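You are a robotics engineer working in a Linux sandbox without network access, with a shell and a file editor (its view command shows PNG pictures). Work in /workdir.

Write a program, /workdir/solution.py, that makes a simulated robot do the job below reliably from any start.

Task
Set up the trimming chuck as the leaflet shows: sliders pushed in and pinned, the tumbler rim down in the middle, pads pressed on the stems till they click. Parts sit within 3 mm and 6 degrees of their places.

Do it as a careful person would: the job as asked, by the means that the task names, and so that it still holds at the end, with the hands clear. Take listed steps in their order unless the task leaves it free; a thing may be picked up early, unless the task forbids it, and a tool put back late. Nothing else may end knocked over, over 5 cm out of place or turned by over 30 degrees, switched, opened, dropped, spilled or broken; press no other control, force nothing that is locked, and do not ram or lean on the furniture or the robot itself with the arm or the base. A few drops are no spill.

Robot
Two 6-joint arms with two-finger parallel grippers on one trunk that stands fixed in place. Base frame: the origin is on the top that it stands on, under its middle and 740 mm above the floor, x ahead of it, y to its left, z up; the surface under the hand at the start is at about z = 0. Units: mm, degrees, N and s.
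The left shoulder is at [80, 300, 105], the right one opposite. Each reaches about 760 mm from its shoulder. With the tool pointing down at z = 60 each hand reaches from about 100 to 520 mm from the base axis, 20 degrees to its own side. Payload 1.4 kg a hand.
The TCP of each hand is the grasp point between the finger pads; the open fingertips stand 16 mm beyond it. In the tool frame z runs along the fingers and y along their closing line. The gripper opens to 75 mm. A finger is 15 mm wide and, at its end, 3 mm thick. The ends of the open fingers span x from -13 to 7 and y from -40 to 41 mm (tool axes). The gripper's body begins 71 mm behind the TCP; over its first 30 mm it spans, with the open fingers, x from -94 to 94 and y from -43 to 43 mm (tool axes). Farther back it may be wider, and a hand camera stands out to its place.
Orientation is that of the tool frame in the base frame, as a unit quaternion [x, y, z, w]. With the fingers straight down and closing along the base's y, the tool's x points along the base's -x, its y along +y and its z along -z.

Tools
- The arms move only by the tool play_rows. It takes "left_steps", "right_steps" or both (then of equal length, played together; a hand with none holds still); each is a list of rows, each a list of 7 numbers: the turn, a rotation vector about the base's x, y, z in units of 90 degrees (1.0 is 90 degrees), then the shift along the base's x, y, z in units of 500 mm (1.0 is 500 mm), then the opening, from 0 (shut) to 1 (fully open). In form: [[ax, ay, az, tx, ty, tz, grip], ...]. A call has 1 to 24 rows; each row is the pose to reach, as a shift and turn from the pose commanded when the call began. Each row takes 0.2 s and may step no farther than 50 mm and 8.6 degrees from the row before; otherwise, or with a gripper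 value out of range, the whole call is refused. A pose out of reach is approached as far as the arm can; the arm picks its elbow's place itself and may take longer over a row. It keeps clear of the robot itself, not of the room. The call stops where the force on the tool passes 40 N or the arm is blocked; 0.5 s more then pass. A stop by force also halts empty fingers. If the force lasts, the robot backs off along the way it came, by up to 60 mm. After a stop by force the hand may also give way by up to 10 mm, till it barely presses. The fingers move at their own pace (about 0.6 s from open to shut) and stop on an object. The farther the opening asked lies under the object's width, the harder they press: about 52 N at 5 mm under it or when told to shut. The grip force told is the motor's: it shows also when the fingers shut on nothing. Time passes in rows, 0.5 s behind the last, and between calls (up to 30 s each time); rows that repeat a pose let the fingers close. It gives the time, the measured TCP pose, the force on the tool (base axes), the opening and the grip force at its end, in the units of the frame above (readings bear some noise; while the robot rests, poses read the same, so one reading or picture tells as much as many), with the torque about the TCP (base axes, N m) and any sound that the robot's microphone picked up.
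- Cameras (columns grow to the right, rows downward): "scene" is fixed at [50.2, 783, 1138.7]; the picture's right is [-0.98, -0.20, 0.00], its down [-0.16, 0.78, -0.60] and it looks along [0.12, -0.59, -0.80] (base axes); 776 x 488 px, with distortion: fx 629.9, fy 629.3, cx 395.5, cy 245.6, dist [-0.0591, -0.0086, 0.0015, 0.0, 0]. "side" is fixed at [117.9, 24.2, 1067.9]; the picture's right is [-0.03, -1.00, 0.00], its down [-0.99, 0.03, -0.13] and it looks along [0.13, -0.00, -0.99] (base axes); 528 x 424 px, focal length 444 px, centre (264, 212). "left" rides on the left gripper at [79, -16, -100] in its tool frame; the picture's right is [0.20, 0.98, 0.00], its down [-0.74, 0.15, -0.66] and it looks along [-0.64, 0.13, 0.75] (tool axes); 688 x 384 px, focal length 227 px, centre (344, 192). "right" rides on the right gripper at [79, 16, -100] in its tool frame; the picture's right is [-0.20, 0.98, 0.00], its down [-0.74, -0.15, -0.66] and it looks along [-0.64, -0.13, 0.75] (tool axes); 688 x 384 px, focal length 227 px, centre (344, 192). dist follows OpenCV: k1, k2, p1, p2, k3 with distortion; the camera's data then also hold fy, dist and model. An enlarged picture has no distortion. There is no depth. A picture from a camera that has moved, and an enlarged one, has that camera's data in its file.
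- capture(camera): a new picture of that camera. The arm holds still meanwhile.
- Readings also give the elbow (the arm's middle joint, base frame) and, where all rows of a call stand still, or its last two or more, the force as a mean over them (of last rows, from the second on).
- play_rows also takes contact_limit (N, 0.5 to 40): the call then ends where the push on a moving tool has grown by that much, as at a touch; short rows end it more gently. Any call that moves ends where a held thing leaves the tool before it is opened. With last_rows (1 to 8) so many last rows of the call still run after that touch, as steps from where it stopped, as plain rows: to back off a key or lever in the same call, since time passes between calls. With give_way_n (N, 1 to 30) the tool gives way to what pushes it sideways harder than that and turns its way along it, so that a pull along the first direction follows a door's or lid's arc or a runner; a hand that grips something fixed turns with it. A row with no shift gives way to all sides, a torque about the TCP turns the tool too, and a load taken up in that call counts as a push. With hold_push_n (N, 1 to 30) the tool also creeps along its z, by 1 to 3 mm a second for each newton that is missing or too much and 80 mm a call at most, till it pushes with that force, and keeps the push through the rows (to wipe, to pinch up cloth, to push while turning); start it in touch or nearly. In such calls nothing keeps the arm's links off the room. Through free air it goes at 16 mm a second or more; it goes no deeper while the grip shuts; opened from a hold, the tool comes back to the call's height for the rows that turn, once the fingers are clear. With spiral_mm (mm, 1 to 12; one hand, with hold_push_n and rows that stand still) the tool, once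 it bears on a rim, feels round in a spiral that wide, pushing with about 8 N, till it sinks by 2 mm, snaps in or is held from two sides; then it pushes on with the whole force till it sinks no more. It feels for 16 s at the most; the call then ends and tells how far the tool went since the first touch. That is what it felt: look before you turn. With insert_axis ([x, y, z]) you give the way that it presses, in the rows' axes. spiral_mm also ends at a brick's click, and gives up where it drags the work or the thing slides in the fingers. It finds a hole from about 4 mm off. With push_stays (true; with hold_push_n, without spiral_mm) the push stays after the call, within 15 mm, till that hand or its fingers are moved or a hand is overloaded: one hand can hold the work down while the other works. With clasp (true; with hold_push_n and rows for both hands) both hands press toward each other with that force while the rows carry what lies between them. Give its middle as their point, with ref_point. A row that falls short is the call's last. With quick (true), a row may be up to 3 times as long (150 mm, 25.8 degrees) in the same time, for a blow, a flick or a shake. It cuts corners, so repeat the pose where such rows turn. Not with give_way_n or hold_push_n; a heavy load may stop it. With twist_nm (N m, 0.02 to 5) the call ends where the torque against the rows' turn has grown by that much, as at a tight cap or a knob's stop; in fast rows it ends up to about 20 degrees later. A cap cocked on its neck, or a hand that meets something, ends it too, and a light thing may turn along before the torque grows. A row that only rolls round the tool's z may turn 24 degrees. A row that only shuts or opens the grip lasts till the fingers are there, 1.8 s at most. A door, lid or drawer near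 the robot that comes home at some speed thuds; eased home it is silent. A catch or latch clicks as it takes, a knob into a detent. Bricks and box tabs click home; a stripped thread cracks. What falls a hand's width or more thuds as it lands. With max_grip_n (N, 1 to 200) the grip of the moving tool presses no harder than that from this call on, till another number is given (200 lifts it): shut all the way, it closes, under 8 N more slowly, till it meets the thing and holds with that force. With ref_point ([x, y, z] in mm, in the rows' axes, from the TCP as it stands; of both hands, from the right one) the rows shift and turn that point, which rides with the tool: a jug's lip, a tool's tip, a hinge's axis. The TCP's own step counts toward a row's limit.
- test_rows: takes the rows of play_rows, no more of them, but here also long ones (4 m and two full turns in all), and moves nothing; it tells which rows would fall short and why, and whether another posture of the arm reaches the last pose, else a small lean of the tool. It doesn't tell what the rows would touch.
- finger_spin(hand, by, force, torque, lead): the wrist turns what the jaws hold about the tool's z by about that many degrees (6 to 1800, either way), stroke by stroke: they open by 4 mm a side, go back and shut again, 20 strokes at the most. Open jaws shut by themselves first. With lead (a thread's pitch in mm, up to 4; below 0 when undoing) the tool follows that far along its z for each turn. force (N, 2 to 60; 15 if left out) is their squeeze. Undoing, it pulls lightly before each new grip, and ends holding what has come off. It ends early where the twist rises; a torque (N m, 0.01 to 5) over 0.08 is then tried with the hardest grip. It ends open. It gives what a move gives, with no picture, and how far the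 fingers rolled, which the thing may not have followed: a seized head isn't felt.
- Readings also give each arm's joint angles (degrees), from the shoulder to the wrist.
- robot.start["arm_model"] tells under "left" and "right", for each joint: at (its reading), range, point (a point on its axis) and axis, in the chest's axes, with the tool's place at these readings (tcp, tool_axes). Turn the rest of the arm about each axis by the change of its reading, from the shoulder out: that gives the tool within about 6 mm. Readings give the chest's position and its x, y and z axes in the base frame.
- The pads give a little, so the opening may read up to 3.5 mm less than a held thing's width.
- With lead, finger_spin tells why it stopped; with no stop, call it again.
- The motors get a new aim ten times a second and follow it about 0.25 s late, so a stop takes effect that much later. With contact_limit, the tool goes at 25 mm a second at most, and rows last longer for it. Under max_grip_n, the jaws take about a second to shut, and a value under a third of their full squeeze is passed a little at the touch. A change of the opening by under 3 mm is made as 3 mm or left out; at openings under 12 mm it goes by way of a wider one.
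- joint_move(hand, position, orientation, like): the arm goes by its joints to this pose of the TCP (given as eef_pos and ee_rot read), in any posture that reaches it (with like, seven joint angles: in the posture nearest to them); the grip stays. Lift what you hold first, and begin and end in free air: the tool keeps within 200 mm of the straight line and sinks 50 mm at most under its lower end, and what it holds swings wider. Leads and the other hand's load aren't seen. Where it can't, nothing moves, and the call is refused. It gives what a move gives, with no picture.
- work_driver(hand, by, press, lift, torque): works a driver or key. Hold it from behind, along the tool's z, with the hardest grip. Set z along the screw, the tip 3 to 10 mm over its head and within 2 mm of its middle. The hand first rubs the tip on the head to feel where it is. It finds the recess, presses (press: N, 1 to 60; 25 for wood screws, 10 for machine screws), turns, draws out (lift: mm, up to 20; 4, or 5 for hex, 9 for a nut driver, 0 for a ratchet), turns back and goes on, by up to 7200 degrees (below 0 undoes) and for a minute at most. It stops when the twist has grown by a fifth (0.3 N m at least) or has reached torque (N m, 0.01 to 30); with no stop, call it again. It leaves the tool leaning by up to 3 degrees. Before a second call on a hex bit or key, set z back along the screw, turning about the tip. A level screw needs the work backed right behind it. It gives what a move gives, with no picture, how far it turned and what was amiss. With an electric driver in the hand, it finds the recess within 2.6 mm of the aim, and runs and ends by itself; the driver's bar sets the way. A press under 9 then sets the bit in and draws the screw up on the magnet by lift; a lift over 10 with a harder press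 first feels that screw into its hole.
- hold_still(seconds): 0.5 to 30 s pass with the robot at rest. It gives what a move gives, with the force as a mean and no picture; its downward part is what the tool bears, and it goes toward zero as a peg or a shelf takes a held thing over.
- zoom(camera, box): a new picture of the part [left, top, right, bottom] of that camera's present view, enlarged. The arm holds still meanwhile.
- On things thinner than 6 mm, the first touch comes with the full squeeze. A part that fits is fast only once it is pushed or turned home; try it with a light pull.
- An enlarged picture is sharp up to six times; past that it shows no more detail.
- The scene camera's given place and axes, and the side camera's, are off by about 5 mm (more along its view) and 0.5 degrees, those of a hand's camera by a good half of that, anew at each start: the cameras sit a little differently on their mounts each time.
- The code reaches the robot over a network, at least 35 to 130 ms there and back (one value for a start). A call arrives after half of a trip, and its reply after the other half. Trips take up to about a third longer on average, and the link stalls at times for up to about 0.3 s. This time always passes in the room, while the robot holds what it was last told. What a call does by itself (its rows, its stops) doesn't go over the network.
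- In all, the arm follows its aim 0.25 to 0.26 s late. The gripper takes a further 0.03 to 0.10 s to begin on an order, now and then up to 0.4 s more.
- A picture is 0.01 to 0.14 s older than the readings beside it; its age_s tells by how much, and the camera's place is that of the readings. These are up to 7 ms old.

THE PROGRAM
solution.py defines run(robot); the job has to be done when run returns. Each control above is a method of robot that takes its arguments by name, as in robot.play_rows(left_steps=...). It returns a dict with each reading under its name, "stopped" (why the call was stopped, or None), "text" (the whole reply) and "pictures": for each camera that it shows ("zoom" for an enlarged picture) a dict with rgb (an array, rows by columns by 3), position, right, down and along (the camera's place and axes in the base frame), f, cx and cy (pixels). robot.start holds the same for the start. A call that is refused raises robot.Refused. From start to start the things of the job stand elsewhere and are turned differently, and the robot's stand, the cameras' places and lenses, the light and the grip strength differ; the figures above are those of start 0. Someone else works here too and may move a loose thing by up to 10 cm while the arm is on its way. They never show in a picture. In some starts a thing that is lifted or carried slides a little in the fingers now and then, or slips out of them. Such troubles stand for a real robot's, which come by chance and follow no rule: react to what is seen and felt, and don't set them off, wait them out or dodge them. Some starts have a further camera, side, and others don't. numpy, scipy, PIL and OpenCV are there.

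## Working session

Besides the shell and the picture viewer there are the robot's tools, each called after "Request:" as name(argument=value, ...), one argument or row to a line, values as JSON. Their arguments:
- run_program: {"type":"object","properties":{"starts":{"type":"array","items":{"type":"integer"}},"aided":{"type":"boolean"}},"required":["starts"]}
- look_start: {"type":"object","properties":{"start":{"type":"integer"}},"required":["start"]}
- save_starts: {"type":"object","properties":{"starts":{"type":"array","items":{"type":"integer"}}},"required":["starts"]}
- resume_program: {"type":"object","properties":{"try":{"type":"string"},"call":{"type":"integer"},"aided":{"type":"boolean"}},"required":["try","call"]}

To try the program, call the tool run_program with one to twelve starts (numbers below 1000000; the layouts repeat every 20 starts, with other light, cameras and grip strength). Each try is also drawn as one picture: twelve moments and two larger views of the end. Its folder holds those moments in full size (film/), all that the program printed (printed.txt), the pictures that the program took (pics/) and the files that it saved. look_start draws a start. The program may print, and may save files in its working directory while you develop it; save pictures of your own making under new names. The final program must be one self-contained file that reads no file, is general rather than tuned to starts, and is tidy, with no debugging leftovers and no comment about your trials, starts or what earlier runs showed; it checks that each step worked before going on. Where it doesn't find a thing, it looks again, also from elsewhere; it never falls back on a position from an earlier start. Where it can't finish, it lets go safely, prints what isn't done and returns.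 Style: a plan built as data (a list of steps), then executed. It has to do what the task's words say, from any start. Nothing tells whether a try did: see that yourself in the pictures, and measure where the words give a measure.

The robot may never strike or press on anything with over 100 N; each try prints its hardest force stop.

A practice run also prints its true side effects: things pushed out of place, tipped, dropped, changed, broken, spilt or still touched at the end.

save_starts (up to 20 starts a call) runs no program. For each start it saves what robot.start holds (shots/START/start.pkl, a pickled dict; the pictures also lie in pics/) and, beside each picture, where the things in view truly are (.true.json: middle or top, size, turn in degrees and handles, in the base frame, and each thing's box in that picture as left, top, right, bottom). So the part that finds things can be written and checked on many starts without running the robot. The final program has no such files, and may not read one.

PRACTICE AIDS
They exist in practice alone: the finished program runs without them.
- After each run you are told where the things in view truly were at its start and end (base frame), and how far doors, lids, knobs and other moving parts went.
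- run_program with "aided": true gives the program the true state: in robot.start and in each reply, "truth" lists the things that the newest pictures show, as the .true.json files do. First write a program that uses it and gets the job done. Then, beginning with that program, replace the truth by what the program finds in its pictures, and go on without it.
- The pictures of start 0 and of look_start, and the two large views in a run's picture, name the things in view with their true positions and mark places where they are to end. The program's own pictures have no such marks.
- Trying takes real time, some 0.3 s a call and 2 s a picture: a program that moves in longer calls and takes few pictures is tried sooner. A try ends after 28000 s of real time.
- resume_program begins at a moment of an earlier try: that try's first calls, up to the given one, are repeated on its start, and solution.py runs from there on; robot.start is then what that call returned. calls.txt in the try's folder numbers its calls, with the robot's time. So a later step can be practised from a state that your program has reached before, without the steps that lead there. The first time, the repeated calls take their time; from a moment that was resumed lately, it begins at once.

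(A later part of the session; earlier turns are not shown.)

```bash
cd /workdir && cat src/a_geo.py src/b_fit.py src/d_cal.py
```

```text
import itertools
import math

import cv2
import numpy as np
from scipy.optimize import least_squares
from scipy.spatial import ConvexHull
from scipy.spatial.transform import Rotation

X, Y, Z = np.eye(3)


# ---------------------------------------------------------------- poses

def unit(v):
    v = np.asarray(v, float)
    return v / max(np.linalg.norm(v), 1e-12)


def turn(vector):
    """Rotation matrix of a rotation vector in radians."""
    return cv2.Rodrigues(np.asarray(vector, float))[0]


def about(axis, degrees):
    return turn(unit(axis) * math.radians(degrees))


def turn_vector(matrix):
    return Rotation.from_matrix(matrix[:3, :3]).as_rotvec()


def pose(rotation=None, place=(0, 0, 0)):
    out = np.eye(4)
    if rotation is not None:
        out[:3, :3] = rotation
    out[:3, 3] = place
    return out


def inverse(p):
    return pose(p[:3, :3].T, -p[:3, :3].T @ p[:3, 3])


def carry(p, points):
    return np.asarray(points, float) @ p[:3, :3].T + p[:3, 3]


def shifted(p, by):
    return pose(p[:3, :3], p[:3, 3] + by)


def apart(a, b):
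    """Distance (mm) and angle (degrees) between two poses."""
    cosine = (np.trace(a[:3, :3].T @ b[:3, :3]) - 1) / 2
    return np.linalg.norm(a[:3, 3] - b[:3, 3]), math.degrees(math.acos(np.clip(cosine, -1, 1)))


def between(a, b, share):
    rotation = turn(share * turn_vector(b[:3, :3] @ a[:3, :3].T)) @ a[:3, :3]
    return pose(rotation, a[:3, 3] + share * (b[:3, 3] - a[:3, 3]))


def angle(a, b):
    return math.degrees(math.acos(np.clip(unit(a) @ unit(b), -1, 1)))


def onto(a, b):
    """The least rotation that takes direction a to direction b."""
    axis = np.cross(unit(a), unit(b))
    if np.linalg.norm(axis) < 1e-9:
        axis = np.cross(a, X if abs(unit(a)[0]) < 0.9 else Y)
    return about(axis, angle(a, b))


# ---------------------------------------------------------------- arm kinematics
# Joints in radians: yaw, shoulder, elbow, wrist pitch, wrist swing, roll.

ARM_FOOT = {"left": np.array([60.0, 300.0, 105.0]), "right": np.array([60.0, -300.0, 105.0])}
SHOULDER_OUT, UPPER_ARM, FOREARM, WRIST_DROP = 20.0, 264.0, np.array([245.0, 0.0, 60.0]), 74.0
WRIST_TO_TCP = np.array([44.0, 0.0, 166.3])
TOOL_DOWN = np.diag([-1.0, 1.0, -1.0])
JOINT_RANGE = {"left": np.radians([[-173, 148], [-88, 118], [-88, 85], [-178, -2], [-88, 88], [-118, 118]]),
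               "right": np.radians([[-148, 173], [-88, 118], [-88, 85], [-178, -2], [-88, 88], [-118, 118]])}


def links(side, q):
    """Points on the six joints' axes, these axes, and the tool's pose."""
    r1 = turn(Z * q[0])
    r2 = r1 @ turn(Y * q[1])
    r3 = r2 @ turn(Y * q[2])
    r4 = r3 @ turn(Y * q[3])
    r5 = r4 @ turn(X * q[4])
    tool = r5 @ turn(Z * q[5]) @ TOOL_DOWN
    shoulder = ARM_FOOT[side] + r1[:, 0] * SHOULDER_OUT
    elbow = shoulder + r2[:, 2] * UPPER_ARM
    knuckle = elbow + r3 @ FOREARM
    wrist = knuckle - r4[:, 2] * WRIST_DROP
    points = np.array([ARM_FOOT[side], shoulder, elbow, knuckle, wrist, wrist])
    axes = np.array([Z, r1[:, 1], r1[:, 1], r1[:, 1], r4[:, 0], r5[:, 2]])
    return points, axes, pose(tool, wrist + tool @ WRIST_TO_TCP)


def tool_at(side, q):
    return links(side, q)[2]


def joints_for(side, p):
    """The elbow-up joint angles of a tool pose, or None beyond the arm's length."""
    wx, wy, wz = p[:3, 3] - p[:3, :3] @ WRIST_TO_TCP - ARM_FOOT[side]
    yaw = math.atan2(wy, wx)
    m = turn(-Z * yaw) @ p[:3, :3] @ TOOL_DOWN
    swing = math.asin(min(1.0, max(-1.0, -m[1, 2])))
    pitch, roll = math.atan2(m[0, 2], m[2, 2]), math.atan2(m[1, 0], m[1, 1])
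    out = math.hypot(wx, wy) - SHOULDER_OUT + WRIST_DROP * math.sin(pitch)
    up = wz + WRIST_DROP * math.cos(pitch)
    span, fore = math.hypot(out, up), math.hypot(FOREARM[0], FOREARM[2])
    if not 40 < span < UPPER_ARM + fore:
        return None
    shoulder = math.atan2(out, up) - math.acos((span ** 2 + UPPER_ARM ** 2 - fore ** 2) / (2 * span * UPPER_ARM))
    fore_lean = math.atan2(out - UPPER_ARM * math.sin(shoulder), up - UPPER_ARM * math.cos(shoulder))
    elbow = fore_lean - math.atan2(FOREARM[0], FOREARM[2]) - shoulder
    return np.array([yaw, shoulder, elbow, pitch - shoulder - elbow, swing, roll])


def slack(side, q):
    """Degrees by which the joint nearest to its end stays inside its range."""
    if q is None:
        return -99.0
    limits = JOINT_RANGE[side]
    return math.degrees(min((q - limits[:, 0]).min(), (limits[:, 1] - q).min()))


def hand_pose(place, heading, lean=0.0):
    """A tool pose with the camera behind the heading and the fingers leaning ahead by lean."""
    return pose(about(Z, heading) @ about(Y, -lean) @ TOOL_DOWN, place)


# ---------------------------------------------------------------- shapes

class Block:
    """A convex solid, given by its corners."""

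    def __init__(self, corners):
        self.corners = np.asarray(corners, float)
        planes = ConvexHull(self.corners).equations
        self.planes = planes[np.unique(planes.round(5), axis=0, return_index=True)[1]]
        self.middle = (self.corners.min(0) + self.corners.max(0)) / 2
        self.radius = np.linalg.norm(self.corners - self.middle, axis=1).max()

    def gap(self, points):
        """A lower bound of each point's distance; below zero inside."""
        return (points @ self.planes[:, :3].T + self.planes[:, 3]).max(-1)

    def hides(self, points, eye, grown=0.0):
        """Which points the block covers, seen from the eye."""
        rays = eye - points
        share = np.clip(((self.middle - points) * rays).sum(1) / (rays * rays).sum(1), 0, 1)
        near = np.linalg.norm(points + rays * share[:, None] - self.middle, axis=1) < self.radius + 2 * abs(grown)
        out = np.zeros(len(points), bool)
        if near.any():
            height = points[near] @ self.planes[:, :3].T + self.planes[:, 3] - grown
            rate = rays[near] @ self.planes[:, :3].T
            cross = -height / np.where(np.abs(rate) < 1e-9, 1e-9, rate)
            enter = np.where(rate <= -1e-9, cross, 0).max(1)
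            leave = np.where(rate > -1e-9, cross, 1).min(1)
            out[near] = np.maximum(enter, 0) < np.minimum(leave, 1)
        return out


def box(x, y, z):
    return np.array(list(itertools.product(x, y, z)), float)


def circle(radius, z, count=24, phase=0.0):
    a = np.radians(phase) + np.arange(count) * 2 * np.pi / count
    return np.c_[radius * np.cos(a), radius * np.sin(a), np.full(count, float(z))]


def loop(corners):
    return list(zip(corners, np.roll(corners, -1, 0)))


def box_edges(corners):
    return [(corners[i], corners[i | bit]) for i in range(8) for bit in (1, 2, 4) if not i & bit]


class Shape:
    """Convex blocks with the edges, drawn lines and round walls that a camera sees of them."""

    def __init__(self, blocks, edges=(), lines=(), walls=(), spacing=1.5):
        self.blocks = [Block(corners) for corners in blocks]
        self.walls = walls
        self.spacing = spacing
        points, tangents, drawn = [np.zeros((0, 3))], [np.zeros((0, 3))], []
        for is_line, group in enumerate((edges, lines)):
            for a, b in group:
                a, b = np.asarray(a, float), np.asarray(b, float)
                count = max(1, int(np.linalg.norm(b - a) / spacing))
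                points.append(a + np.outer((np.arange(count) + 0.5) / count, b - a))
                tangents.append(np.tile(unit(b - a), (count, 1)))
                drawn += [is_line] * count
        self.points, self.tangents = np.vstack(points), np.vstack(tangents)
        self.drawn = np.array(drawn, bool)
        self.corners = np.vstack([block.corners for block in self.blocks])
        self.middle = (self.corners.min(0) + self.corners.max(0)) / 2
        self.radius = np.linalg.norm(self.corners - self.middle, axis=1).max()

    def gap(self, points):
        return np.min([block.gap(points) for block in self.blocks], 0)

    def hides(self, points, eye, grown=0.0):
        out = np.zeros(len(points), bool)
        for block in self.blocks:
            out |= block.hides(points, eye, grown)
        return out

    def outline(self, eye):
        """Points on all edges and on the limbs of the round walls, their tangents, and which are drawn lines."""
        points, tangents = [self.points], [self.tangents]
        out, bearing = max(math.hypot(eye[0], eye[1]), 1e-6), math.atan2(eye[1], eye[0])
        for r0, z0, r1, z1 in self.walls:
            cosine = (r0 + (r1 - r0) * (eye[2] - z0) / (z1 - z0)) / out
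            if abs(cosine) < 0.98:
                count = max(2, int(abs(z1 - z0) / self.spacing * 1.5))
                for a in (bearing - math.acos(cosine), bearing + math.acos(cosine)):
                    low = np.array([r0 * math.cos(a), r0 * math.sin(a), z0])
                    high = np.array([r1 * math.cos(a), r1 * math.sin(a), z1])
                    points.append(low + np.outer((np.arange(count) + 0.5) / count, high - low))
                    tangents.append(np.tile(unit(high - low), (count, 1)))
        points = np.vstack(points)
        return points, np.vstack(tangents), np.r_[self.drawn, np.zeros(len(points) - len(self.drawn), bool)]


def turned_shape(sections, rims, spacing=1.0):
    """A body of revolution: each section is a convex profile of (radius, z), each rim a visible circle."""
    blocks = [np.vstack([circle(r, z) for r, z in section]) for section in sections]
    edges = [edge for r, z in rims for edge in loop(circle(r, z, 48))]
    walls = [(*a, *b) for section in sections for a, b in zip(section, section[1:]) if b[1] - a[1] > 3]
    return Shape(blocks, edges, walls=walls, spacing=spacing)


# ---------------------------------------------------------------- pictures

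class View:
    """A picture without distortion, its camera's pose, and the placed shapes that may stand in front."""

    def __init__(self, picture):
        self.f, self.cx, self.cy = picture["f"], picture["cx"] - 0.5, picture["cy"] - 0.5
        self.rgb = np.ascontiguousarray(picture["rgb"])
        if picture.get("dist") is not None:
            lens = np.array([[self.f, 0, self.cx], [0, picture.get("fy", self.f), self.cy], [0, 0, 1]])
            plain = np.array([[self.f, 0, self.cx], [0, self.f, self.cy], [0, 0, 1]])
            self.rgb = cv2.undistort(self.rgb, lens, np.asarray(picture["dist"], float), None, plain)
        u, _, vt = np.linalg.svd(np.array([picture["right"], picture["down"], picture["along"]]).T)
        self.told = pose(u @ vt, picture["position"])
        self.camera = self.told
        self.height, self.width = self.rgb.shape[:2]
        self.screens = []
        self.layers = {}

    def smooth(self):
        if "smooth" not in self.layers:
            self.layers["smooth"] = cv2.GaussianBlur(self.rgb.astype(np.float32), (0, 0), 0.7)
        return self.layers["smooth"]

    def project(self, points):
        local = carry(inverse(self.camera), points)
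        depth = np.maximum(local[..., 2:], 1e-3)
        return local[..., :2] / depth * self.f + (self.cx, self.cy)

    def rays(self, pixels):
        flat = (np.asarray(pixels, float) - (self.cx, self.cy)) / self.f
        return np.concatenate([flat, np.ones_like(flat[..., :1])], -1) @ self.camera[:3, :3].T

    def at_height(self, pixels, z):
        rays = self.rays(pixels)
        return self.camera[:3, 3] + rays * ((z - self.camera[2, 3]) / np.minimum(rays[..., 2:], -1e-3))

    def inside(self, pixels, border=2):
        return ((pixels >= border) & (pixels < (self.width - 1 - border, self.height - 1 - border))).all(-1)

    def shows(self, points, border=2):
        """Which points lie in the picture with nothing known in front of them."""
        seen = self.inside(self.project(points), border)
        for shape, at, grown in self.screens:
            back = inverse(at)
            seen[seen] = ~shape.hides(carry(back, points[seen]), carry(back, self.camera[:3, 3]), grown)
        return seen


def sample(image, pixels):
    flat = np.ascontiguousarray(pixels.reshape(len(pixels), -1, 2), np.float32)
    values = cv2.remap(image, flat, None, cv2.INTER_LINEAR, borderMode=cv2.BORDER_REPLICATE)
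    return values.reshape(pixels.shape[:-1] + image.shape[2:])


# ---------------------------------------------------------------- fitting shapes to edges

def seen_outline(shape, at, view):
    """The part of a shape's outline that a view shows, in the shape's own frame."""
    eye = carry(inverse(at), view.camera[:3, 3])
    points, tangents, drawn = shape.outline(eye)
    seen = view.shows(carry(at, points), 4)
    seen[seen] = ~shape.hides(points[seen], eye, -0.12)
    return points[seen], tangents[seen], drawn[seen]


def find_edges(view, points, tangents, drawn, reach):
    """Looks across each model edge for edges in the picture: gives pixel, normal, and the best offsets and strengths."""
    pixels = view.project(points)
    along = view.project(points + 0.1 * tangents) - pixels
    along /= np.maximum(np.linalg.norm(along, axis=1, keepdims=True), 1e-9)
    normals = np.c_[-along[:, 1], along[:, 0]]
    steps = np.arange(-int(reach) - 3, int(reach) + 4)
    grid = (pixels[:, None, None] + normals[:, None, None] * steps[None, :, None, None]
            + along[:, None, None] * np.array([-2.0, -1, 0, 1, 2])[None, None, :, None])
    profile = sample(view.smooth(), grid).mean(2)
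    light = 60 + profile.mean((1, 2))[:, None]
    step = np.linalg.norm(profile[:, 3:-1] - profile[:, 1:-3], axis=2)
    grey = profile.mean(2)
    line = np.maximum(grey[:, 4:] + grey[:, :-4] - 2 * grey[:, 2:-2], 0)
    response = np.where(drawn[:, None], line, step) * 120 / light
    before, middle, after = response[:, :-2], response[:, 1:-1], response[:, 2:]
    peaks = np.where((middle >= before) & (middle > after), middle, 0)
    offsets = steps[3:-3] + 0.5 * (before - after) / np.minimum(before + after - 2 * middle, -1e-6)
    best = np.argsort(-peaks, axis=1)[:, :3]
    return pixels, normals, np.take_along_axis(offsets, best, 1), np.take_along_axis(peaks, best, 1)


def moved(at, step, pivot):
    """A pose after a turn step[:3] about the pivot and a shift step[3:]."""
    rotation = turn(step[:3])
    return pose(rotation @ at[:3, :3], pivot + rotation @ (at[:3, 3] - pivot) + step[3:])


def belief(degrees, mm, axes=None):
    """Information matrix of a pose whose turns and shifts along the given axes are known so well."""
    spread = np.r_[np.radians(np.broadcast_to(degrees, 3)), np.broadcast_to(mm, 3)]
    frame = np.kron(np.eye(2), np.eye(3) if axes is None else axes)
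    return frame @ np.diag(spread ** -2.0) @ frame.T


class Fit:
    """A fitted pose, the share of its outline that the pictures confirm, and how well they fix it."""

    def __init__(self, at, support=0.0, count=0, information=None):
        self.at, self.support, self.count, self.information = at, support, count, information


def edge_terms(view, points, normals, pivot):
    """Change of each point's pixel along its normal for a turn about the pivot and a shift."""
    local = carry(inverse(view.camera), points)
    pull = np.c_[normals, -(normals * local[:, :2]).sum(1) / local[:, 2]] * (view.f / local[:, 2:])
    pull = pull @ view.camera[:3, :3].T
    return np.c_[np.cross(points - pivot, pull), pull]


def fit_edges(shape, at, views, prior, reaches, pivot=None, expected=None):
    """Moves a shape till its outline lies on the pictures' edges; reaches are the search widths in pixels."""
    expected = at if expected is None else expected
    anchor = carry(inverse(at), carry(at, shape.middle) if pivot is None else pivot)
    result = Fit(at)
    for reach in reaches:
        found = []
        for view in views:
            points, tangents, drawn = seen_outline(shape, at, view)
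            if len(points) >= 5:
                found.append((view, points, *find_edges(view, carry(at, points), tangents @ at[:3, :3].T, drawn, reach)))
        if not found:
            return Fit(at)
        for width in reach * np.array([0.8, 0.6, 0.45, 0.35, 0.35]):
            centre = carry(at, anchor)
            information, pull, confirmed = np.zeros((6, 6)), np.zeros(6), []
            for view, points, pixels, normals, offsets, strengths in found:
                placed = carry(at, points)
                misses = offsets - ((view.project(placed) - pixels) * normals).sum(1)[:, None]
                trust = strengths ** 2 / (strengths ** 2 + 100) / (1 + (misses / width) ** 2) ** 2
                pick = trust.argmax(1)[:, None]
                miss, weight, strength = (np.take_along_axis(a, pick, 1)[:, 0] for a in (misses, trust, strengths))
                terms = edge_terms(view, placed, normals, centre)
                weight = weight / (1.0 + width ** 2)
                information += (terms * weight[:, None]).T @ terms
                pull += terms.T @ (weight * miss)
                confirmed.append((np.abs(miss) < max(1.0, view.f / 700)) & (strength > 5))
            drift = np.r_[turn_vector(at[:3, :3] @ expected[:3, :3].T), centre - carry(expected, anchor)]
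            at = moved(at, np.linalg.solve(information + prior, pull - prior @ drift), centre)
        confirmed = np.concatenate(confirmed)
        result = Fit(at, confirmed.mean(), int(confirmed.sum()), information)
    return result


# ---------------------------------------------------------------- arm calibration

def camera_mount(side):
    s = 1 if side == "left" else -1
    axes = np.array([[0.2029 * s, 0.9792, 0], [-0.7384, 0.153 * s, -0.6568], [-0.6431, 0.1332 * s, 0.7541]]).T
    u, _, vt = np.linalg.svd(axes)
    return pose(u @ vt, [78.6, -16.2 * s, -99.8])


def shift_terms(lever):
    """How a turn about one point and a shift of it move a point that lies a lever away."""
    out = np.eye(6)
    out[3:, :3] = np.cross(lever, np.eye(3))
    return out


class Calibration:
    """Where a tool truly is at given joint readings, learnt from its camera's views of the fixture.

    Unknowns: six joint offsets, the sag of three joints, the foot's shift and tilt, the camera's seat."""

    SPREAD = np.r_[np.radians([2.5] * 6), np.radians([0.6] * 3), [4, 4, 1.5], np.radians([0.15] * 2),
                   np.radians([0.4] * 3), [3.0] * 3]
    SCATTER = np.r_[np.radians([0.15] * 3), [0.5] * 3]

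    def __init__(self, side):
        self.side = side
        self.x = np.zeros(len(self.SPREAD))
        self.seat = np.zeros(6)
        self.seat_information = np.diag(self.SPREAD[14:] ** -2.0)
        self.covariance = np.diag(self.SPREAD ** 2)
        self.sightings = []

    def mount(self):
        nominal = camera_mount(self.side)
        return moved(nominal, self.x[14:], nominal[:3, 3])

    def chain(self, q):
        points, axes, tool = links(self.side, q)
        weight = carry(tool, [-40, 0, -90])
        load = np.array([axes[j] @ np.cross(weight - points[j], -Z) for j in (1, 2, 3)]) / (400, 300, 120)
        bent = q + self.x[:6]
        bent[1:4] += self.x[6:9] * load
        points, axes, tool = links(self.side, bent)
        return points, axes, load, moved(tool, np.r_[self.x[12:14], 0, self.x[9:12]], ARM_FOOT[self.side])

    def tool(self, q):
        return self.chain(q)[3]

    def joints(self, tool, near=None):
        """The readings at which the tool truly has this pose, or None."""
        aim = tool
        for _ in range(5):
            q = joints_for(self.side, aim)
            if q is None:
                return None
            aim = tool @ inverse(self.tool(q)) @ aim
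        return joints_for(self.side, aim)

    def camera(self, q):
        """The camera's pose, and how each unknown turns and shifts it."""
        points, axes, load, tool = self.chain(q)
        camera = tool @ self.mount()
        eye = camera[:3, 3]
        joint = np.r_[axes.T, np.cross(axes, eye - points).T]
        foot = shift_terms(eye - ARM_FOOT[self.side])
        return camera, np.c_[joint, joint[:, 1:4] * load, foot[:, 3:], foot[:, :2], np.kron(np.eye(2), tool[:3, :3])]

    def doubt(self, q):
        terms = self.camera(q)[1]
        return terms @ self.covariance @ terms.T + np.diag(self.SCATTER ** 2)

    def learn(self, q, camera, information):
        scatter = np.linalg.inv(information + 1e-6 * np.eye(6)) + np.diag(self.SCATTER ** 2)
        self.sightings = self.sightings[-59:] + [(q, camera, np.linalg.inv(scatter))]
        for _ in range(3 if len(self.sightings) < 6 else 1):
            self.solve()

    def solve(self):
        information = np.diag(self.SPREAD ** -2.0)
        information[14:, 14:] = self.seat_information
        pull = information @ (np.r_[np.zeros(14), self.seat] - self.x)
        for q, camera, weight in self.sightings:
            guess, terms = self.camera(q)
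            miss = np.r_[turn_vector(camera @ inverse(guess)), camera[:3, 3] - guess[:3, 3]]
            if len(self.sightings) > 4:
                weight = weight / (1 + miss @ weight @ miss / 30)
            information += terms.T @ weight @ terms
            pull += terms.T @ weight @ miss
        self.covariance = np.linalg.inv(information)
        self.x = self.x + self.covariance @ pull
```

```bash
cd /workdir && cat exp/base0.py exp/e4.py tools/st1.py tools/dbg.py tools/lay.py tools/gr.py tools/cal.py; ls v runs start0 start0/pics shots/0 shots/0/pics; which gcc g++ cc; python -V; python -c "import numba" 
```

```text
import pickle
class A0:
    def __init__(s,robot,side):
        s.robot,s.side=robot,side; s.r=robot.start; s.cmd=s.read(); s.grip=1.0
    def read(s):
        return pose(Rotation.from_quat(s.r[s.side+'_ee_rot']).as_matrix(),s.r[s.side+'_eef_pos'])
    def play(s,ps,grip=None,**kw):
        if grip is not None: s.grip=grip
        for i in range(0,len(ps),24):
            ch=ps[i:i+24]
            rows=[list(turn_vector(p[:3,:3]@s.cmd[:3,:3].T)/(math.pi/2))+list((p[:3,3]-s.cmd[:3,3])/500)+[s.grip] for p in ch]
            s.r=s.robot.play_rows(**{s.side+'_steps':rows},**kw); s.cmd=ch[-1]
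            for k in s.r:
                if 'reach' in k: print(k,s.r[k])
            if s.r['stopped']: print(s.r['stopped']); s.cmd=s.read(); break
        return s.r
    def go(s,p,**kw):
        q0,q1=joints_for(s.side,s.cmd),joints_for(s.side,p)
        assert slack(s.side,q1)>1,(p,q1)
        n=1
        while True:
            ps=[tool_at(s.side,q0+(q1-q0)*(i+1)/n) for i in range(n)]
            d=[apart(a,b) for a,b in zip([s.cmd]+ps,ps)]
            if max(x[0] for x in d)<45 and max(x[1] for x in d)<8: break
            n+=1
        return s.play(ps,**kw)
    def line(s,p,step=20,**kw):
        d,a=apart(s.cmd,p); n=max(1,int(math.ceil(max(d/step,a/8))))
        return s.play([between(s.cmd,p,(i+1)/n) for i in range(n)],**kw)
    def jm(s,p):
        s.r=s.robot.joint_move(hand=s.side,position=list(p[:3,3]),orientation=list(Rotation.from_matrix(p[:3,:3]).as_quat())); s.cmd=p
def campose(p): return pose(np.array([p['right'],p['down'],p['along']]).T,p['position'])
def zoom_at(robot,cam,full,pt,half):
    c=carry(inverse(campose(full)),pt); u=full['cx']+full['f']*c[0]/c[2]; v=full['cy']+full['f']*c[1]/c[2]
    H,W=full['rgb'].shape[:2]; h=max(half*full['f']/c[2],H/12); w=h*W/H
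    u=np.clip(u,w,W-w); v=np.clip(v,h,H-h)
    return robot.zoom(camera=cam,box=[int(u-w),int(v-h),int(u+w),int(v+h)])['pictures']['zoom']
def run(robot):
    rng=np.random.default_rng(2)
    L,R=A0(robot,'left'),A0(robot,'right')
    log=[];fr=[]
    PC=[t for t in robot.start['truth'] if t['name']=='chuck plate'][0]['centre']
    for a,o in((L,R),(R,L)):
        sg=1 if a is L else -1
        o.go(hand_pose([250,-sg*450,140],-sg*30,10))
        a.go(hand_pose([330,sg*250,150],0,15))
        hd=-sg*45; d=np.array([math.cos(math.radians(hd)),math.sin(math.radians(hd)),0])
        a.go(hand_pose(np.array([PC[0],PC[1],105])-d*60,hd,5))
        for g in (1,.45,.15):
            a.play([a.cmd]*5,grip=g)
            full=robot.capture(camera=a.side)['pictures'][a.side]
            z=robot.zoom(camera=a.side,box=[344-125,120,344+125,260])['pictures']['zoom']
            log.append(dict(side=a.side,r=a.r,full=full,zoom=z))
        if a is L:
          q=joints_for(a.side,a.cmd)
          for s in [1]*8+[-1]*16+[1]*16+[-1]*8:
            q=q+np.radians(0.25)*s*np.array([.5,1,-1,1,1,1]); a.play([tool_at(a.side,q)]); fr.append((q,a.r))
        a.go(hand_pose([330,sg*250,150],0,15))
    pickle.dump((log,fr),open('log.pkl','wb'))
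for f in 'src/a_geo.py src/b_fit.py exp/base0.py tools/dbg.py tools/ba.py'.split(): exec(open(f).read())
PAR=dict(bx=140.01,by=310.01,bz=12.01,pz=26.01,pc=1.21,pr=120.01,ro=32.01,ri=30.01,rz=40.01,c0=32.01,c1=118.01,cw=20.01,cf=34.01,wz=40.01,wi=15.6,wt=17.01,l1=62.01,li=12.01,lz=44.01,hx=74.01,hr=3.3,ph=0.01,
  px0=-40.01,px1=110.01,pw=15.01,pyy=265.01,prz=28.01,sx0=-30.01,sx1=110.01,sw=15.01,syy=-175.01,srz=28.01,l0=50.,l2=70.,l3=90.,l4=110.,n=28)
def station(p):
    class q: pass
    q.__dict__; q=type('q',(),p)
    board=box((-q.bx,q.bx),(-q.by,q.by),(0,q.bz))
    r1=box((q.px0,q.px1),(q.pyy-q.pw,q.pyy+q.pw),(q.bz,q.prz)); r2=box((q.sx0,q.sx1),(q.syy-q.sw,q.syy+q.sw),(q.bz,q.srz))
    blocks=[board,r1,r2,np.vstack([circle(q.pr,q.bz,48),circle(q.pr,q.pz-q.pc,48),circle(q.pr-q.pc,q.pz,48)])]
    edges=[e for e in box_edges(board) if e[0][2]>1]+box_edges(r1)+box_edges(r2)+loop(circle(q.pr,q.pz-q.pc,64))+loop(circle(q.pr-q.pc,q.pz,64))
    lines=[e for r in (q.l0,q.l2,q.l3,q.l4) for e in loop(circle(r,q.pz,q.n,q.ph))]
    o0,o1,i0,i1=circle(q.ro,q.pz,12),circle(q.ro,q.rz,12),circle(q.ri,q.pz,12),circle(q.ri,q.rz,12)
    o0,o1,i0,i1=[circle(r,z,24) for r in (q.ro,q.ri) for z in (q.pz,q.rz)]
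    for k in range(24): blocks.append(np.array([a[j%24] for a in (o0,o1,i0,i1) for j in (k,k+1)]))
    edges+=loop(circle(q.ro,q.rz,48))+loop(circle(q.ri,q.rz,48))
    for k in range(3):
        R=about(Z,120*k).T
        fl=box((q.c0,q.c1),(-q.cw,q.cw),(q.pz,q.cf)); B=[fl]; E=[]
        E+=[((q.c1,-q.cw,q.pz),(q.c1,q.cw,q.pz)),((q.c1,-q.wi,q.cf),(q.c1,q.wi,q.cf))]+loop(circle(q.hr,q.cf,12)+[q.hx,0,0])
        for s in(-1,1):
            B+=[np.array([(x,s*y,z) for x in(q.l1,q.c1) for y,z in((q.wi,q.cf),(q.cw,q.cf),(q.cw,q.wz),(q.wt,q.wz))]),box((q.c0,q.l1),(s*q.wi,s*q.cw),(q.cf,q.lz-3)),box((q.c0,q.l1),(s*q.li,s*q.cw),(q.lz-3,q.lz))]
            E+=[((q.c0,s*q.cw,q.pz),(q.c1,s*q.cw,q.pz)),((q.l1,s*q.cw,q.wz),(q.c1,s*q.cw,q.wz)),((q.l1,s*q.wt,q.wz),(q.c1,s*q.wt,q.wz)),((q.l1,s*q.wi,q.cf),(q.c1,s*q.wi,q.cf)),
                ((q.c1,s*q.cw,q.pz),(q.c1,s*q.cw,q.wz)),((q.c0,s*q.cw,q.pz),(q.c0,s*q.cw,q.lz))]+loop(np.array([(q.c0,s*q.li,q.lz),(q.l1,s*q.li,q.lz),(q.l1,s*q.cw,q.lz),(q.c0,s*q.cw,q.lz)]))
        blocks+=[b@R for b in B]; edges+=[(np.array(a)@R,np.array(b)@R) for a,b in E]
    return Shape(blocks,edges,lines,spacing=2.9371)
def regions():
    g=np.stack(np.meshgrid(np.arange(-168,169,8.),np.arange(-200,201,8.)),-1).reshape(-1,2); r=np.hypot(*g.T)
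    loc=np.stack([g@about(Z,120*k)[:2,:2] for k in range(3)])
    lane=((loc[...,0]>30)&(np.abs(loc[...,1])<24)).any(0); core=((loc[...,0]>36)&(np.abs(loc[...,1])<17)).any(0)
    cl=[(r<117)&~lane&(r>38)|(r<22),core&(r<115),(r>124)&(r<160)&(np.abs(g[:,0])<138)]
    return [np.c_[g[c],np.full(c.sum(),z)] for c,z in zip(cl,(24,34,12))]
def coarse(view,at,pivot,rng,deg=4,mm=6):
    G=regions(); P=np.vstack(G); lab=np.concatenate([np.full(len(g),i) for i,g in enumerate(G)])
    img=np.log(cv2.GaussianBlur(view.rgb.astype(np.float32),(0,0),1.5)+10); img=np.dstack([img.mean(2),2*(img[...,0]-img[...,2])])
    def score(steps):
        W=np.array([carry(moved(at,s,pivot)@np.eye(4),P) for s in steps]); px=view.project(W)
        ok=view.inside(px)&~((px[...,1]>150+abs(px[...,0]-344)*.2)&(abs(px[...,0]-344)<190)); V=sample(img,px)
        mean=lambda w:(V*w[...,None]).sum(1)/(w.sum(1)[:,None]+1)
        m=[mean(ok&(lab==i)) for i in range(3)]
        return (m[0][:,0]-m[1][:,0])+(m[0][:,0]-m[2][:,0])*.7+(m[2][:,1]-m[0][:,1])*.7
    sp=np.r_[np.radians([deg]*3),[mm]*3]; mu=np.zeros(6); C=np.diag(sp**2)
    for it in range(7):
        s=rng.multivariate_normal(mu,C,200); sc=score(s)-0.01*((s/sp)**2).sum(1); b=s[np.argsort(-sc)[:20]]
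        mu=b.mean(0); C=np.cov(b.T)*1.3+np.diag(sp**2)*0.002
    return moved(at,mu,pivot)
if __name__=='__main__':
    rng=np.random.default_rng(0); S=station(PAR); ims=[]; out=[]
    log=pickle.load(open('runs/004_start0/log.pkl','rb')); log2=pickle.load(open('runs/005_start0/log.pkl','rb'))
    for l in log+log2:
        v=View(l.get('pic2') or l['full']); at=pose(None,[355,50,0]); pv=v.camera[:3,3]
        a=coarse(v,at,pv,rng); F=fit_edges(S,a,[v],belief(3,6),[8,6,4,3,2],pivot=pv)
        out.append(F.at); print('%.2f'%F.support,end=' '); ims.append(overlay(v,[(S,F.at)]))
    pickle.dump(out,open('v/reg0.pkl','wb')); grid(ims[3::7],3,'v/a.png',.9)
import pickle
from PIL import Image
np.set_printoptions(precision=2,suppress=True,linewidth=200)
def overlay(view,items,scale=1,gain=1.0,label=None):
    im=np.clip((view.rgb/255.)**(1/gain)*255,0,255).astype(np.uint8)
    im=cv2.resize(im,None,fx=scale,fy=scale,interpolation=cv2.INTER_CUBIC)
    for k,(shape,at) in enumerate(items):
        p,_,_=seen_outline(shape,at,view)
        for u in (view.project(carry(at,p))+0.5)*scale-0.5:
            cv2.circle(im,(int(round(u[0]*16)),int(round(u[1]*16))),10,[(0,255,0),(255,0,255),(0,255,255)][k%3],-1,cv2.LINE_AA,4)
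    if label: cv2.putText(im,label,(4,14),0,0.5,(255,255,0),1,cv2.LINE_AA)
    return im
def grid(ims,cols,out,scale=1):
    h=max(i.shape[0] for i in ims);w=max(i.shape[1] for i in ims)
    M=np.zeros((h*((len(ims)+cols-1)//cols),w*cols,3),np.uint8)
    for k,i in enumerate(ims): M[k//cols*h:k//cols*h+i.shape[0],k%cols*w:k%cols*w+i.shape[1]]=i
    if scale!=1: M=cv2.resize(M,None,fx=scale,fy=scale,interpolation=cv2.INTER_AREA)
    Image.fromarray(M).save(out)
import json,glob,pickle,sys
for s in [int(a) for a in sys.argv[1:]]:
    T={}
    for f in glob.glob(f'shots/{s}/pics/*.true.json'):
        for t in json.load(open(f))['things']:
            if 'size' not in t: print(t); continue
            T[(t['name'],tuple(t['centre']))]=t
    st=pickle.load(open(f'shots/{s}/start.pkl','rb'))
    print('---',s,'side' in st['pictures'] and st['pictures']['side']['position'])
    names=sorted(set(k[0] for k in T))
    for n in names:
        if n in('chuck board',):continue
        L=[t for k,t in T.items() if k[0]==n]
        print('  ',n.split()[-1],' '.join('(%d,%d,%d|%d%s)'%(*t['centre'],t['yaw'],(' T%d'%t['tilt'] if t['tilt'] else '')) for t in L))
exec(open('tools/st2.py').read().split("\nif __name__")[0]); exec(open('src/d_cal.py').read())
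import glob
PAR,out=pickle.load(open('v/st4.pkl','rb')); _,poses=pickle.load(open('v/st2.pkl','rb'))
W=pose(None,[355,50,0]); S=station(PAR)
cal={s:Calibration(s) for s in('left','right')}
for i,l in enumerate(log):
    if i in poses:
        s=l['side']; v=View(l['pic2']); v.screens=[(G,rd(l['r2'],s),2)]; F=fit_edges(S,poses[i],[v],belief(3,6),[3,2,2],pivot=v.camera[:3,3])
        cal[s].learn(joints_for(s,rd(l['r2'],s)),W@inverse(F.at)@v.told,belief(.05,.2))
pickle.dump({s:cal[s].x for s in cal},open('v/cal0.pkl','wb'))
lg=pickle.load(open(sorted(glob.glob('runs/*'))[-1]+'/log.pkl','rb'))
v=View(lg[0]); F=fit_edges(S,W,[v],belief(.5,6),[20,12,8,4,3],pivot=v.camera[:3,3]); cam=W@inverse(F.at)@v.camera; print(F.support)
ims=[]
for k,which,ext,sc in((1,1,(-90,90,-130,30),4),(3,1,(-110,110,-130,30),4),(6,1,(-110,110,-130,30),4),(3,2,(-150,150,-300,30),2)):
    r=lg[k][0]; z=View(lg[k][which]); z.camera=cam; T=cal['left'].tool(joints_for('left',rd(r,'left')))
    a,b=np.meshgrid(np.arange(ext[0],ext[1],1/sc),np.arange(ext[2],ext[3],1/sc))
    P=np.stack([0*a-10,a,b],-1) if k<3 else np.stack([a,0*a+(0),b],-1)
    print(k,carry(inverse(T),cam[:3,3]),r['left_opening'])
    im=(255*(sample(z.rgb,z.project(carry(T,P)))/255.)**.6).astype(np.uint8)
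    for t in range(-300,200,20):
        cv2.line(im,((t-ext[0])*sc,0),((t-ext[0])*sc,999),(0,255,255) if t else (255,0,0),1); cv2.line(im,(0,(t-ext[2])*sc),(999,(t-ext[2])*sc),(0,255,255) if t else (255,0,0),1)
    ims.append(im)
grid(ims,2,'v/a.png')
exec(open('tools/st2.py').read().split("\nif __name__")[0])
PAR,poses=pickle.load(open('v/st2.pkl','rb'))
W=pose(None,[355,50,0])
for side in('left','right'):
    D=[]
    for i,l in enumerate(log):
        if l['side']==side and i in poses:
            v=View(l['pic2']); S=station(PAR); v.screens=[(G,rd(l['r2'],side),2)]
            D.append((v.told,W@inverse(poses[i])@v.told,rd(l['r2'],side),l['cmd']))
            v=View(l['pic1']); v.screens=[(G,rd(l['r1'],side),2)]
            F=fit_edges(S,poses[i],[v],belief(3,6),[4,3,2],pivot=v.camera[:3,3])
            D.append((v.told,W@inverse(F.at)@v.told,rd(l['r1'],side),l['cmd']))
    M=np.mean([inverse(d[2])@d[0] for d in D],0); u,_,vt=np.linalg.svd(M[:3,:3]); M[:3,:3]=u@vt
    print(side,M[:3,3],M[:3,:3].round(4).tolist())
    for src in(0,1):
      Q=[joints_for(side,d[0]@inverse(M) if src==0 else d[2]) for d in D]
      def feats(q,d):
        P,A,T=links(side,q); com=carry(T,[-40,0,-90]); 
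        tau=np.array([A[j]@np.cross(com-P[j],-Z) for j in range(6)])*1.0
        tau[:3]+=np.array([A[j]@np.cross((P[2]+P[3])/2-P[j],-Z) for j in range(3)])*1.2
        tau[1]+=A[1]@np.cross((P[2]-P[1])/2,-Z)*1.5
        return tau/np.array([1,500,500,100,100,100]), np.sign(joints_for(side,d[3])-q)*np.minimum(1,abs(joints_for(side,d[3])-q)/np.radians(.3))
      Fs=[feats(q,d) for q,d in zip(Q,D)]
      for name,use in(('off',(1,0,0,0,0)),('off+grav',(1,1,0,0,0)),('off+grav+lash',(1,1,1,0,0)),('+dir',(1,1,1,1,0)),('off+grav+scale',(1,1,0,0,1)),('all',(1,1,1,1,1))):
        def res(x):
            o=[]
            for q,d,(tau,dr) in zip(Q,D,Fs):
                dq=np.radians(x[:6]+use[1]*x[6:12]*tau+use[2]*x[12:18]*np.tanh(tau*20)+use[3]*x[18:24]*dr+use[4]*x[24:30]*q)
                T=tool_at(side,q+dq)@pose(turn(np.radians(x[30:33])),x[33:36])@M
                o.append(np.r_[np.degrees(turn_vector(T@inverse(d[1])))*2.5,T[:3,3]-d[1][:3,3]])
            return np.r_[np.ravel(o),x[:30]*.1,x[30:33]*1,x[33:]*.1]
        r=least_squares(res,np.zeros(36)); e=r.fun[:-36].reshape(-1,6)
        print(src,name,'rot',e[:,:3].std(0)/2.5,'pos',e[:,3:].std(0))
        if src==0 and name in('off+grav','all'): print(r.x.reshape(6,6))
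runs:
002_start0
003_start0
004_start0
005_start0
006_start0
007_start0
008_start1
008_start11
008_start7

shots/0:
pics
start.pkl

shots/0/pics:
000_left.json
000_left.png
000_left.true.json
000_right.json
000_right.png
000_right.true.json
000_scene.json
000_scene.png
000_scene.true.json
000_side.json
000_side.png
000_side.true.json

start0:
pics

start0/pics:
000_left.json
000_left.png
000_right.json
000_right.png
000_scene.json
000_scene.png
000_side.json
000_side.png

v:
a.png
b.png
cal0.pkl
reg0.pkl
st2.pkl
st3.pkl
st4.pkl
Python 3.13.15which: no gcc in (/usr/local/sbin:/usr/local/bin:/usr/sbin:/usr/bin:/sbin:/bin)
which: no g++ in (/usr/local/sbin:/usr/local/bin:/usr/sbin:/usr/bin:/sbin:/bin)
which: no cc in (/usr/local/sbin:/usr/local/bin:/usr/sbin:/usr/bin:/sbin:/bin)
Traceback (most recent call last):
  File "<string>", line 1, in <module>
    import numba
ModuleNotFoundError: No module named 'numba'
```

View /workdir/start0/pics/000_scene.png

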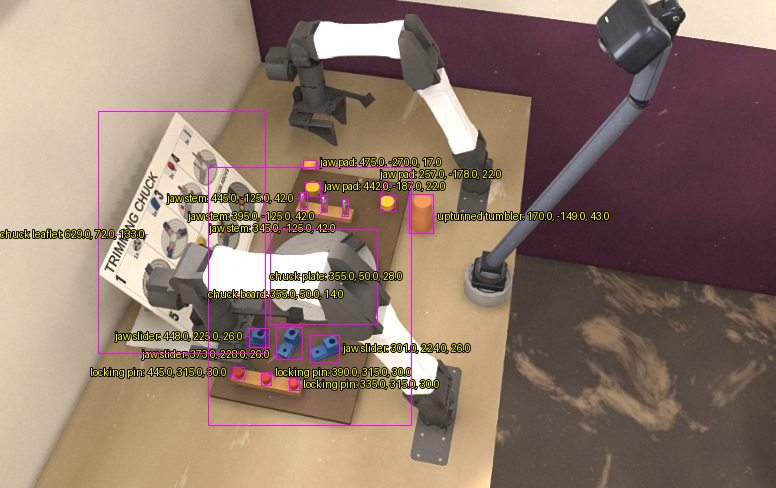

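View /workdir/start0/pics/000_side.png

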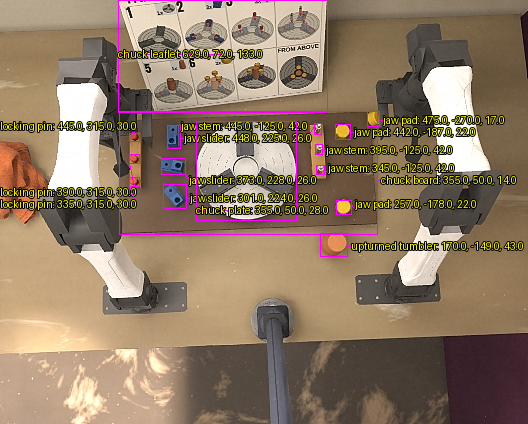

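View /workdir/start0/pics/000_left.png

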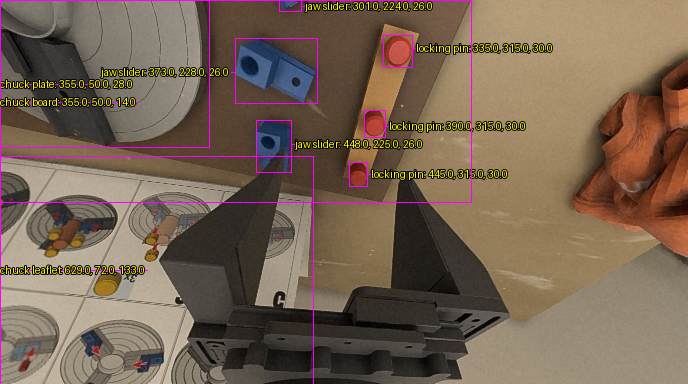

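```bash
cd /workdir && python tools/lay.py $(seq 0 19) | grep -v -e stem -e plate -e shirt | cut -c1-150; cat tools/st2.py | head -12; python - <<'E'
import pickle
PAR,out=pickle.load(open('v/st4.pkl','rb')); print({k:round(v,2) for k,v in PAR.items()})
E
cat shots/0/pics/000_side.true.json | head -50
```

```text
--- 0 [ 117.9   24.2 1067.9]
   leaflet (629,72,133|-85)
   pad (475,-270,17|10 T40) (442,-187,22|79) (257,-178,22|-103)
   slider (448,225,26|0) (373,228,26|76) (301,224,26|36)
   pin (445,315,30|-90) (390,315,30|-90) (335,315,30|-90)
   tumbler (170,-149,43|125)
--- 1 [ 113.9   -6.2 1058.4]
   leaflet (637,82,133|-91)
   pad (478,-255,22|-180) (315,-259,22|-73) (314,-205,22|90)
   slider (488,234,26|-165) (360,225,26|0) (244,226,26|11)
   pin (445,315,30|-90) (390,315,30|-90) (335,315,30|-90)
   tumbler (175,-100,43|138)
--- 2 [ 41.5 -44.  997.4]
   leaflet (626,85,133|-86)
   pad (406,-192,22|-161) (341,-272,16|88 T32) (314,-205,22|90)
   slider (448,225,26|0) (360,225,26|0) (272,225,26|0)
   pin (488,301,29|-27) (390,315,30|-90) (335,315,30|-90)
   tumbler (260,-140,55|-90)
--- 3 [-95.9 582.1 834. ]
   leaflet (625,180,133|-90)
   pad (516,-110,17|-95 T90) (421,-180,17|-178 T90) (314,-105,22|90)
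   slider (448,325,26|0) (360,325,26|0) (185,0,14|-91)
   pin (445,415,30|-90) (390,415,30|-90) (335,415,30|-90)
   tumbler (260,-40,55|-90)
--- 4 [ 572.4  867.2 1042.7]
   leaflet (638,164,133|-91)
   pad (450,-205,22|90) (493,-271,17|-155 T36) (310,-236,22|14)
   slider (453,232,26|111) (368,262,26|76) (219,242,26|126)
   pin (445,315,30|-90) (390,315,30|-90) (335,315,30|-90)
   tumbler (182,-137,43|89)
--- 5 [ 501.9 1088.8 1382.3]
   leaflet (585,36,133|-89)
   pad (454,-250,17|136 T46) (344,-204,22|4) (264,-205,22|90)
   slider (441,249,26|-9) (313,245,26|156) (135,238,19|-129 T27)
   pin (395,315,30|-90) (340,315,30|-90) (285,315,30|-90)
   tumbler (210,-140,55|-90)
--- 6 [-6.480e+01  3.000e-01  1.024e+03]
   leaflet (618,74,133|-89)
   pad (506,-244,17|-80 T36) (445,-269,17|132 T44) (196,-194,17|91 T90)
   slider (454,239,26|-27) (342,224,26|115) (181,213,14|177)
   pin (445,315,30|-90) (390,315,30|-90) (335,315,30|-90)
   tumbler (237,-114,55|5)
--- 7 [-4.6800e+01  1.0000e-01  1.0059e+03]
   leaflet (627,61,133|-85)
   pad (473,-253,22|84) (407,-280,17|177 T90) (285,-181,22|-7)
   slider (448,225,26|0) (360,225,26|0) (272,211,26|92)
   pin (445,315,30|-90) (390,315,30|-90) (335,315,30|-90)
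   tumbler (130,-140,24|78 T95)
--- 8 [-213.  -441.6  880.2]
   pad (427,-321,17|50 T36) (317,-276,22|-93) (231,-220,22|-41)
   slider (428,209,26|-166) (310,175,26|0) (160,180,25|43 T26)
   pin (395,265,30|-90) (340,265,30|-90) (285,265,30|-90)
   tumbler (127,-187,43|130)
--- 9 [-139.8 -417.5  843.3]
   leaflet (623,76,133|-92)
   pad (478,-219,22|150) (334,-270,17|100 T38) (230,-189,22|159)
   slider (447,220,26|-88) (360,225,26|0) (197,209,14|90)
   pin (485,317,21|91 T90) (390,315,30|-90) (335,315,30|-90)
   tumbler (227,-119,55|102)
--- 10 [ -78.2  727.  1141. ]
   pad (446,-173,22|-155) (473,-270,17|-24 T40) (314,-205,22|90)
   slider (491,212,26|102) (342,216,26|-170) (195,235,14|78)
   pin (445,315,30|-90) (390,315,30|-90) (335,315,30|-90)
   tumbler (223,-116,55|-83)
--- 11 [  91.  -116.2 1046.4]
   leaflet (633,133,133|-93)
   pad (478,-220,22|-165) (398,-198,22|91) (314,-205,22|90)
   slider (462,216,26|-119) (360,225,26|0) (272,225,26|0)
   pin (445,315,30|-90) (390,315,30|-90) (264,291,29|97)
   tumbler (152,-153,24|-96 T95)
--- 12 [  93.4   19.7 1058.9]
   leaflet (635,61,133|-91)
   pad (450,-205,22|90) (508,-217,16|-36 T31) (314,-205,22|90)
   slider (488,232,26|-140) (373,265,26|147) (192,89,19|101 T24)
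   pin (445,315,30|-90) (390,315,30|-90) (335,315,30|-90)
   tumbler (168,-154,43|149)
--- 13 [ -39.4 -162.5 1008.8]
   leaflet (589,34,133|-89)
   pad (442,-236,22|19) (332,-205,22|90) (264,-205,22|90)
   slider (398,225,26|0) (305,205,26|-165) (138,230,14|84)
   pin (395,315,30|-90) (340,315,30|-90) (285,315,30|-90)
   tumbler (210,-140,55|-90)
--- 14 [ -65.5 -133.7 1012.1]
   leaflet (582,119,133|-93)
   pad (455,-145,17|-138 T40) (193,-133,22|34) (264,-155,22|90)
   slider (428,309,26|-151) (324,294,26|69) (216,267,26|149)
   pin (395,365,30|-90) (340,365,30|-90) (285,365,30|-90)
   tumbler (113,-87,43|-138)
--- 15 [-69.2 685.8 649.4]
   pad (450,-255,22|90) (473,-306,22|174) (314,-263,22|128)
   slider (490,204,26|-5) (363,204,26|-105) (296,173,26|16)
   pin (445,265,30|-90) (390,265,30|-90) (335,265,30|-90)
   tumbler (167,-172,43|-133)
--- 16 [  41.7 -138.5 1034.7]
   leaflet (631,129,133|-88)
   pad (515,-173,17|-93 T90) (484,-250,22|155) (320,-229,22|-168)
   slider (460,256,26|-118) (360,225,26|0) (182,193,14|-50)
   pin (445,315,30|-90) (390,315,30|-90) (335,315,30|-90)
   tumbler (131,-154,24|89 T95)
--- 17 [-216.1 -430.6  805.5]
   leaflet (635,50,133|-90)
   pad (464,-173,22|-134) (479,-258,22|-48) (263,-189,22|-139)
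   slider (511,134,19|-90 T28) (349,251,26|-117) (198,232,21|-119 T17)
   pin (500,299,17|173) (425,292,29|-32) (335,315,30|-90)
   tumbler (182,-108,43|19)
--- 18 [531.6 627.6 708.9]
   leaflet (614,-124,133|-92)
   pad (460,-306,22|65) (366,-296,22|-174) (314,-255,22|90)
   slider (513,172,19|-89 T25) (360,175,26|0) (188,148,20|162 T13)
   pin (445,265,30|-90) (390,265,30|-90) (335,265,30|-90)
   tumbler (216,-201,55|47)
--- 19 [-230.7  225.9 1343.3]
   pad (440,-291,22|-22) (431,-358,22|26) (267,-263,22|-171)
   slider (411,125,26|59) (330,129,26|156) (247,139,26|146)
   pin (433,215,29|-179) (340,215,30|-90) (285,215,30|-90)
   tumbler (137,-231,48|151 T16)
src=open('tools/st1.py').read().split("if __name__")[0]; exec(src)
log=pickle.load(open('runs/004_start0/log.pkl','rb')); reg=pickle.load(open('v/reg0.pkl','rb'))
def crude(op):
    B=[box((-94,8),(-60,60),(-110,-62))]
    for s in(-1,1): B.append(np.vstack([box((-8,4),(s*op/2,s*(op/2+3)),(16,15)),box((-65,-15),(s*op/2,s*(op/2+32)),(-62,-40))]))
    return Shape(B)
G=crude(75)
def rd(r,s): return pose(Rotation.from_quat(r[s+'_ee_rot']).as_matrix(),r[s+'_eef_pos'])
if __name__=='__main__':
  free=[k for k in PAR if k not in('n','bx','by','ph','bz')]
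  for rep in range(3):
    poses={};obs=[];S=station(PAR)
{"time_s": 0.0, "things": [{"name": "jaw slider", "centre": [448.0, 225.0, 26.0], "size": [54.0, 30.0, 28.0], "yaw": 0.0, "tilt": 0, "foot_top_z": [12.0, 40.0], "box": [167, 125, 180, 148]}, {"name": "locking pin", "centre": [445.0, 315.0, 30.0], "size": [18.0, 18.0, 33.0], "yaw": -90.0, "tilt": 0, "foot_top_z": [13.0, 46.0], "box": [129, 133, 139, 141]}, {"name": "jaw stem", "centre": [445.0, -125.0, 42.0], "size": [12.0, 12.0, 60.0], "yaw": -90.0, "tilt": 0, "foot_top_z": [12.0, 72.0], "box": [314, 123, 321, 134]}, {"name": "jaw slider", "centre": [373.0, 228.0, 26.0], "size": [54.0, 30.0, 28.0], "yaw": 76.0, "tilt": 0, "foot_top_z": [12.0, 40.0], "box": [161, 158, 185, 174]}, {"name": "locking pin", "centre": [390.0, 315.0, 30.0], "size": [18.0, 18.0, 33.0], "yaw": -90.0, "tilt": 0, "foot_top_z": [13.0, 46.0], "box": [129, 154, 139, 163]}, {"name": "jaw stem", "centre": [395.0, -125.0, 42.0], "size": [12.0, 12.0, 60.0], "yaw": -90.0, "tilt": 0, "foot_top_z": [12.0, 72.0], "box": [315, 144, 322, 154]}, {"name": "jaw slider", "centre": [301.0, 224.0, 26.0], "size": [54.0, 30.0, 28.0], "yaw": 36.0, "tilt": 0, "foot_top_z": [12.0, 40.0], "box": [163, 184, 186, 208]}, {"name": "locking pin", "centre": [335.0, 315.0, 30.0], "size": [18.0, 18.0, 33.0], "yaw": -90.0, "tilt": 0, "foot_top_z": [13.0, 46.0], "box": [129, 177, 139, 186]}, {"name": "jaw stem", "centre": [345.0, -125.0, 42.0], "size": [12.0, 12.0, 60.0], "yaw": -90.0, "tilt": 0, "foot_top_z": [12.0, 72.0], "box": [316, 165, 324, 174]}, {"name": "upturned tumbler", "centre": [170.0, -149.0, 43.0], "size": [56.0, 56.0, 85.0], "yaw": 125.0, "tilt": 0, "foot_top_z": [0.0, 85.0], "box": [320, 233, 347, 256]}, {"name": "jaw pad", "centre": [475.0, -270.0, 17.0], "size":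 [34.0, 34.0, 20.0], "yaw": 10.0, "tilt": 40, "foot_top_z": [-4.0, 38.0], "box": [367, 111, 379, 126]}, {"name": "jaw pad", "centre": [442.0, -187.0, 22.0], "size": [34.0, 34.0, 20.0], "yaw": 79.0, "tilt": 0, "foot_top_z": [12.0, 32.0], "box": [335, 124, 350, 139]}, {"name": "jaw pad", "centre": [257.0, -178.0, 22.0], "size": [34.0, 34.0, 20.0], "yaw": -103.0, "tilt": 0, "foot_top_z": [12.0, 32.0], "box": [336, 200, 351, 214]}, {"name": "chuck plate", "centre": [355.0, 50.0, 28.0], "size": [240.0, 240.0, 32.0], "yaw": -90.0, "tilt": 0, "foot_top_z": [12.0, 44.0], "box": [196, 121, 296, 220]}, {"name": "chuck board", "centre": [355.0, 50.0, 14.0], "size": [620.0, 280.0, 28.0], "yaw": -90.0, "tilt": 0, "foot_top_z": [0.0, 28.0], "box": [119, 111, 377, 234]}, {"name": "chuck leaflet", "centre": [629.0, 72.0, 133.0], "size": [420.0, 193.0, 265.0], "yaw": -85.0, "tilt": 0, "foot_top_z": [0.0, 265.0], "box": [118, 0, 327, 112]}]}Traceback (most recent call last):
  File "<stdin>", line 2, in <module>
AttributeError: Can't get attribute 'View' on <module '__main__' from '<stdin>'>
```

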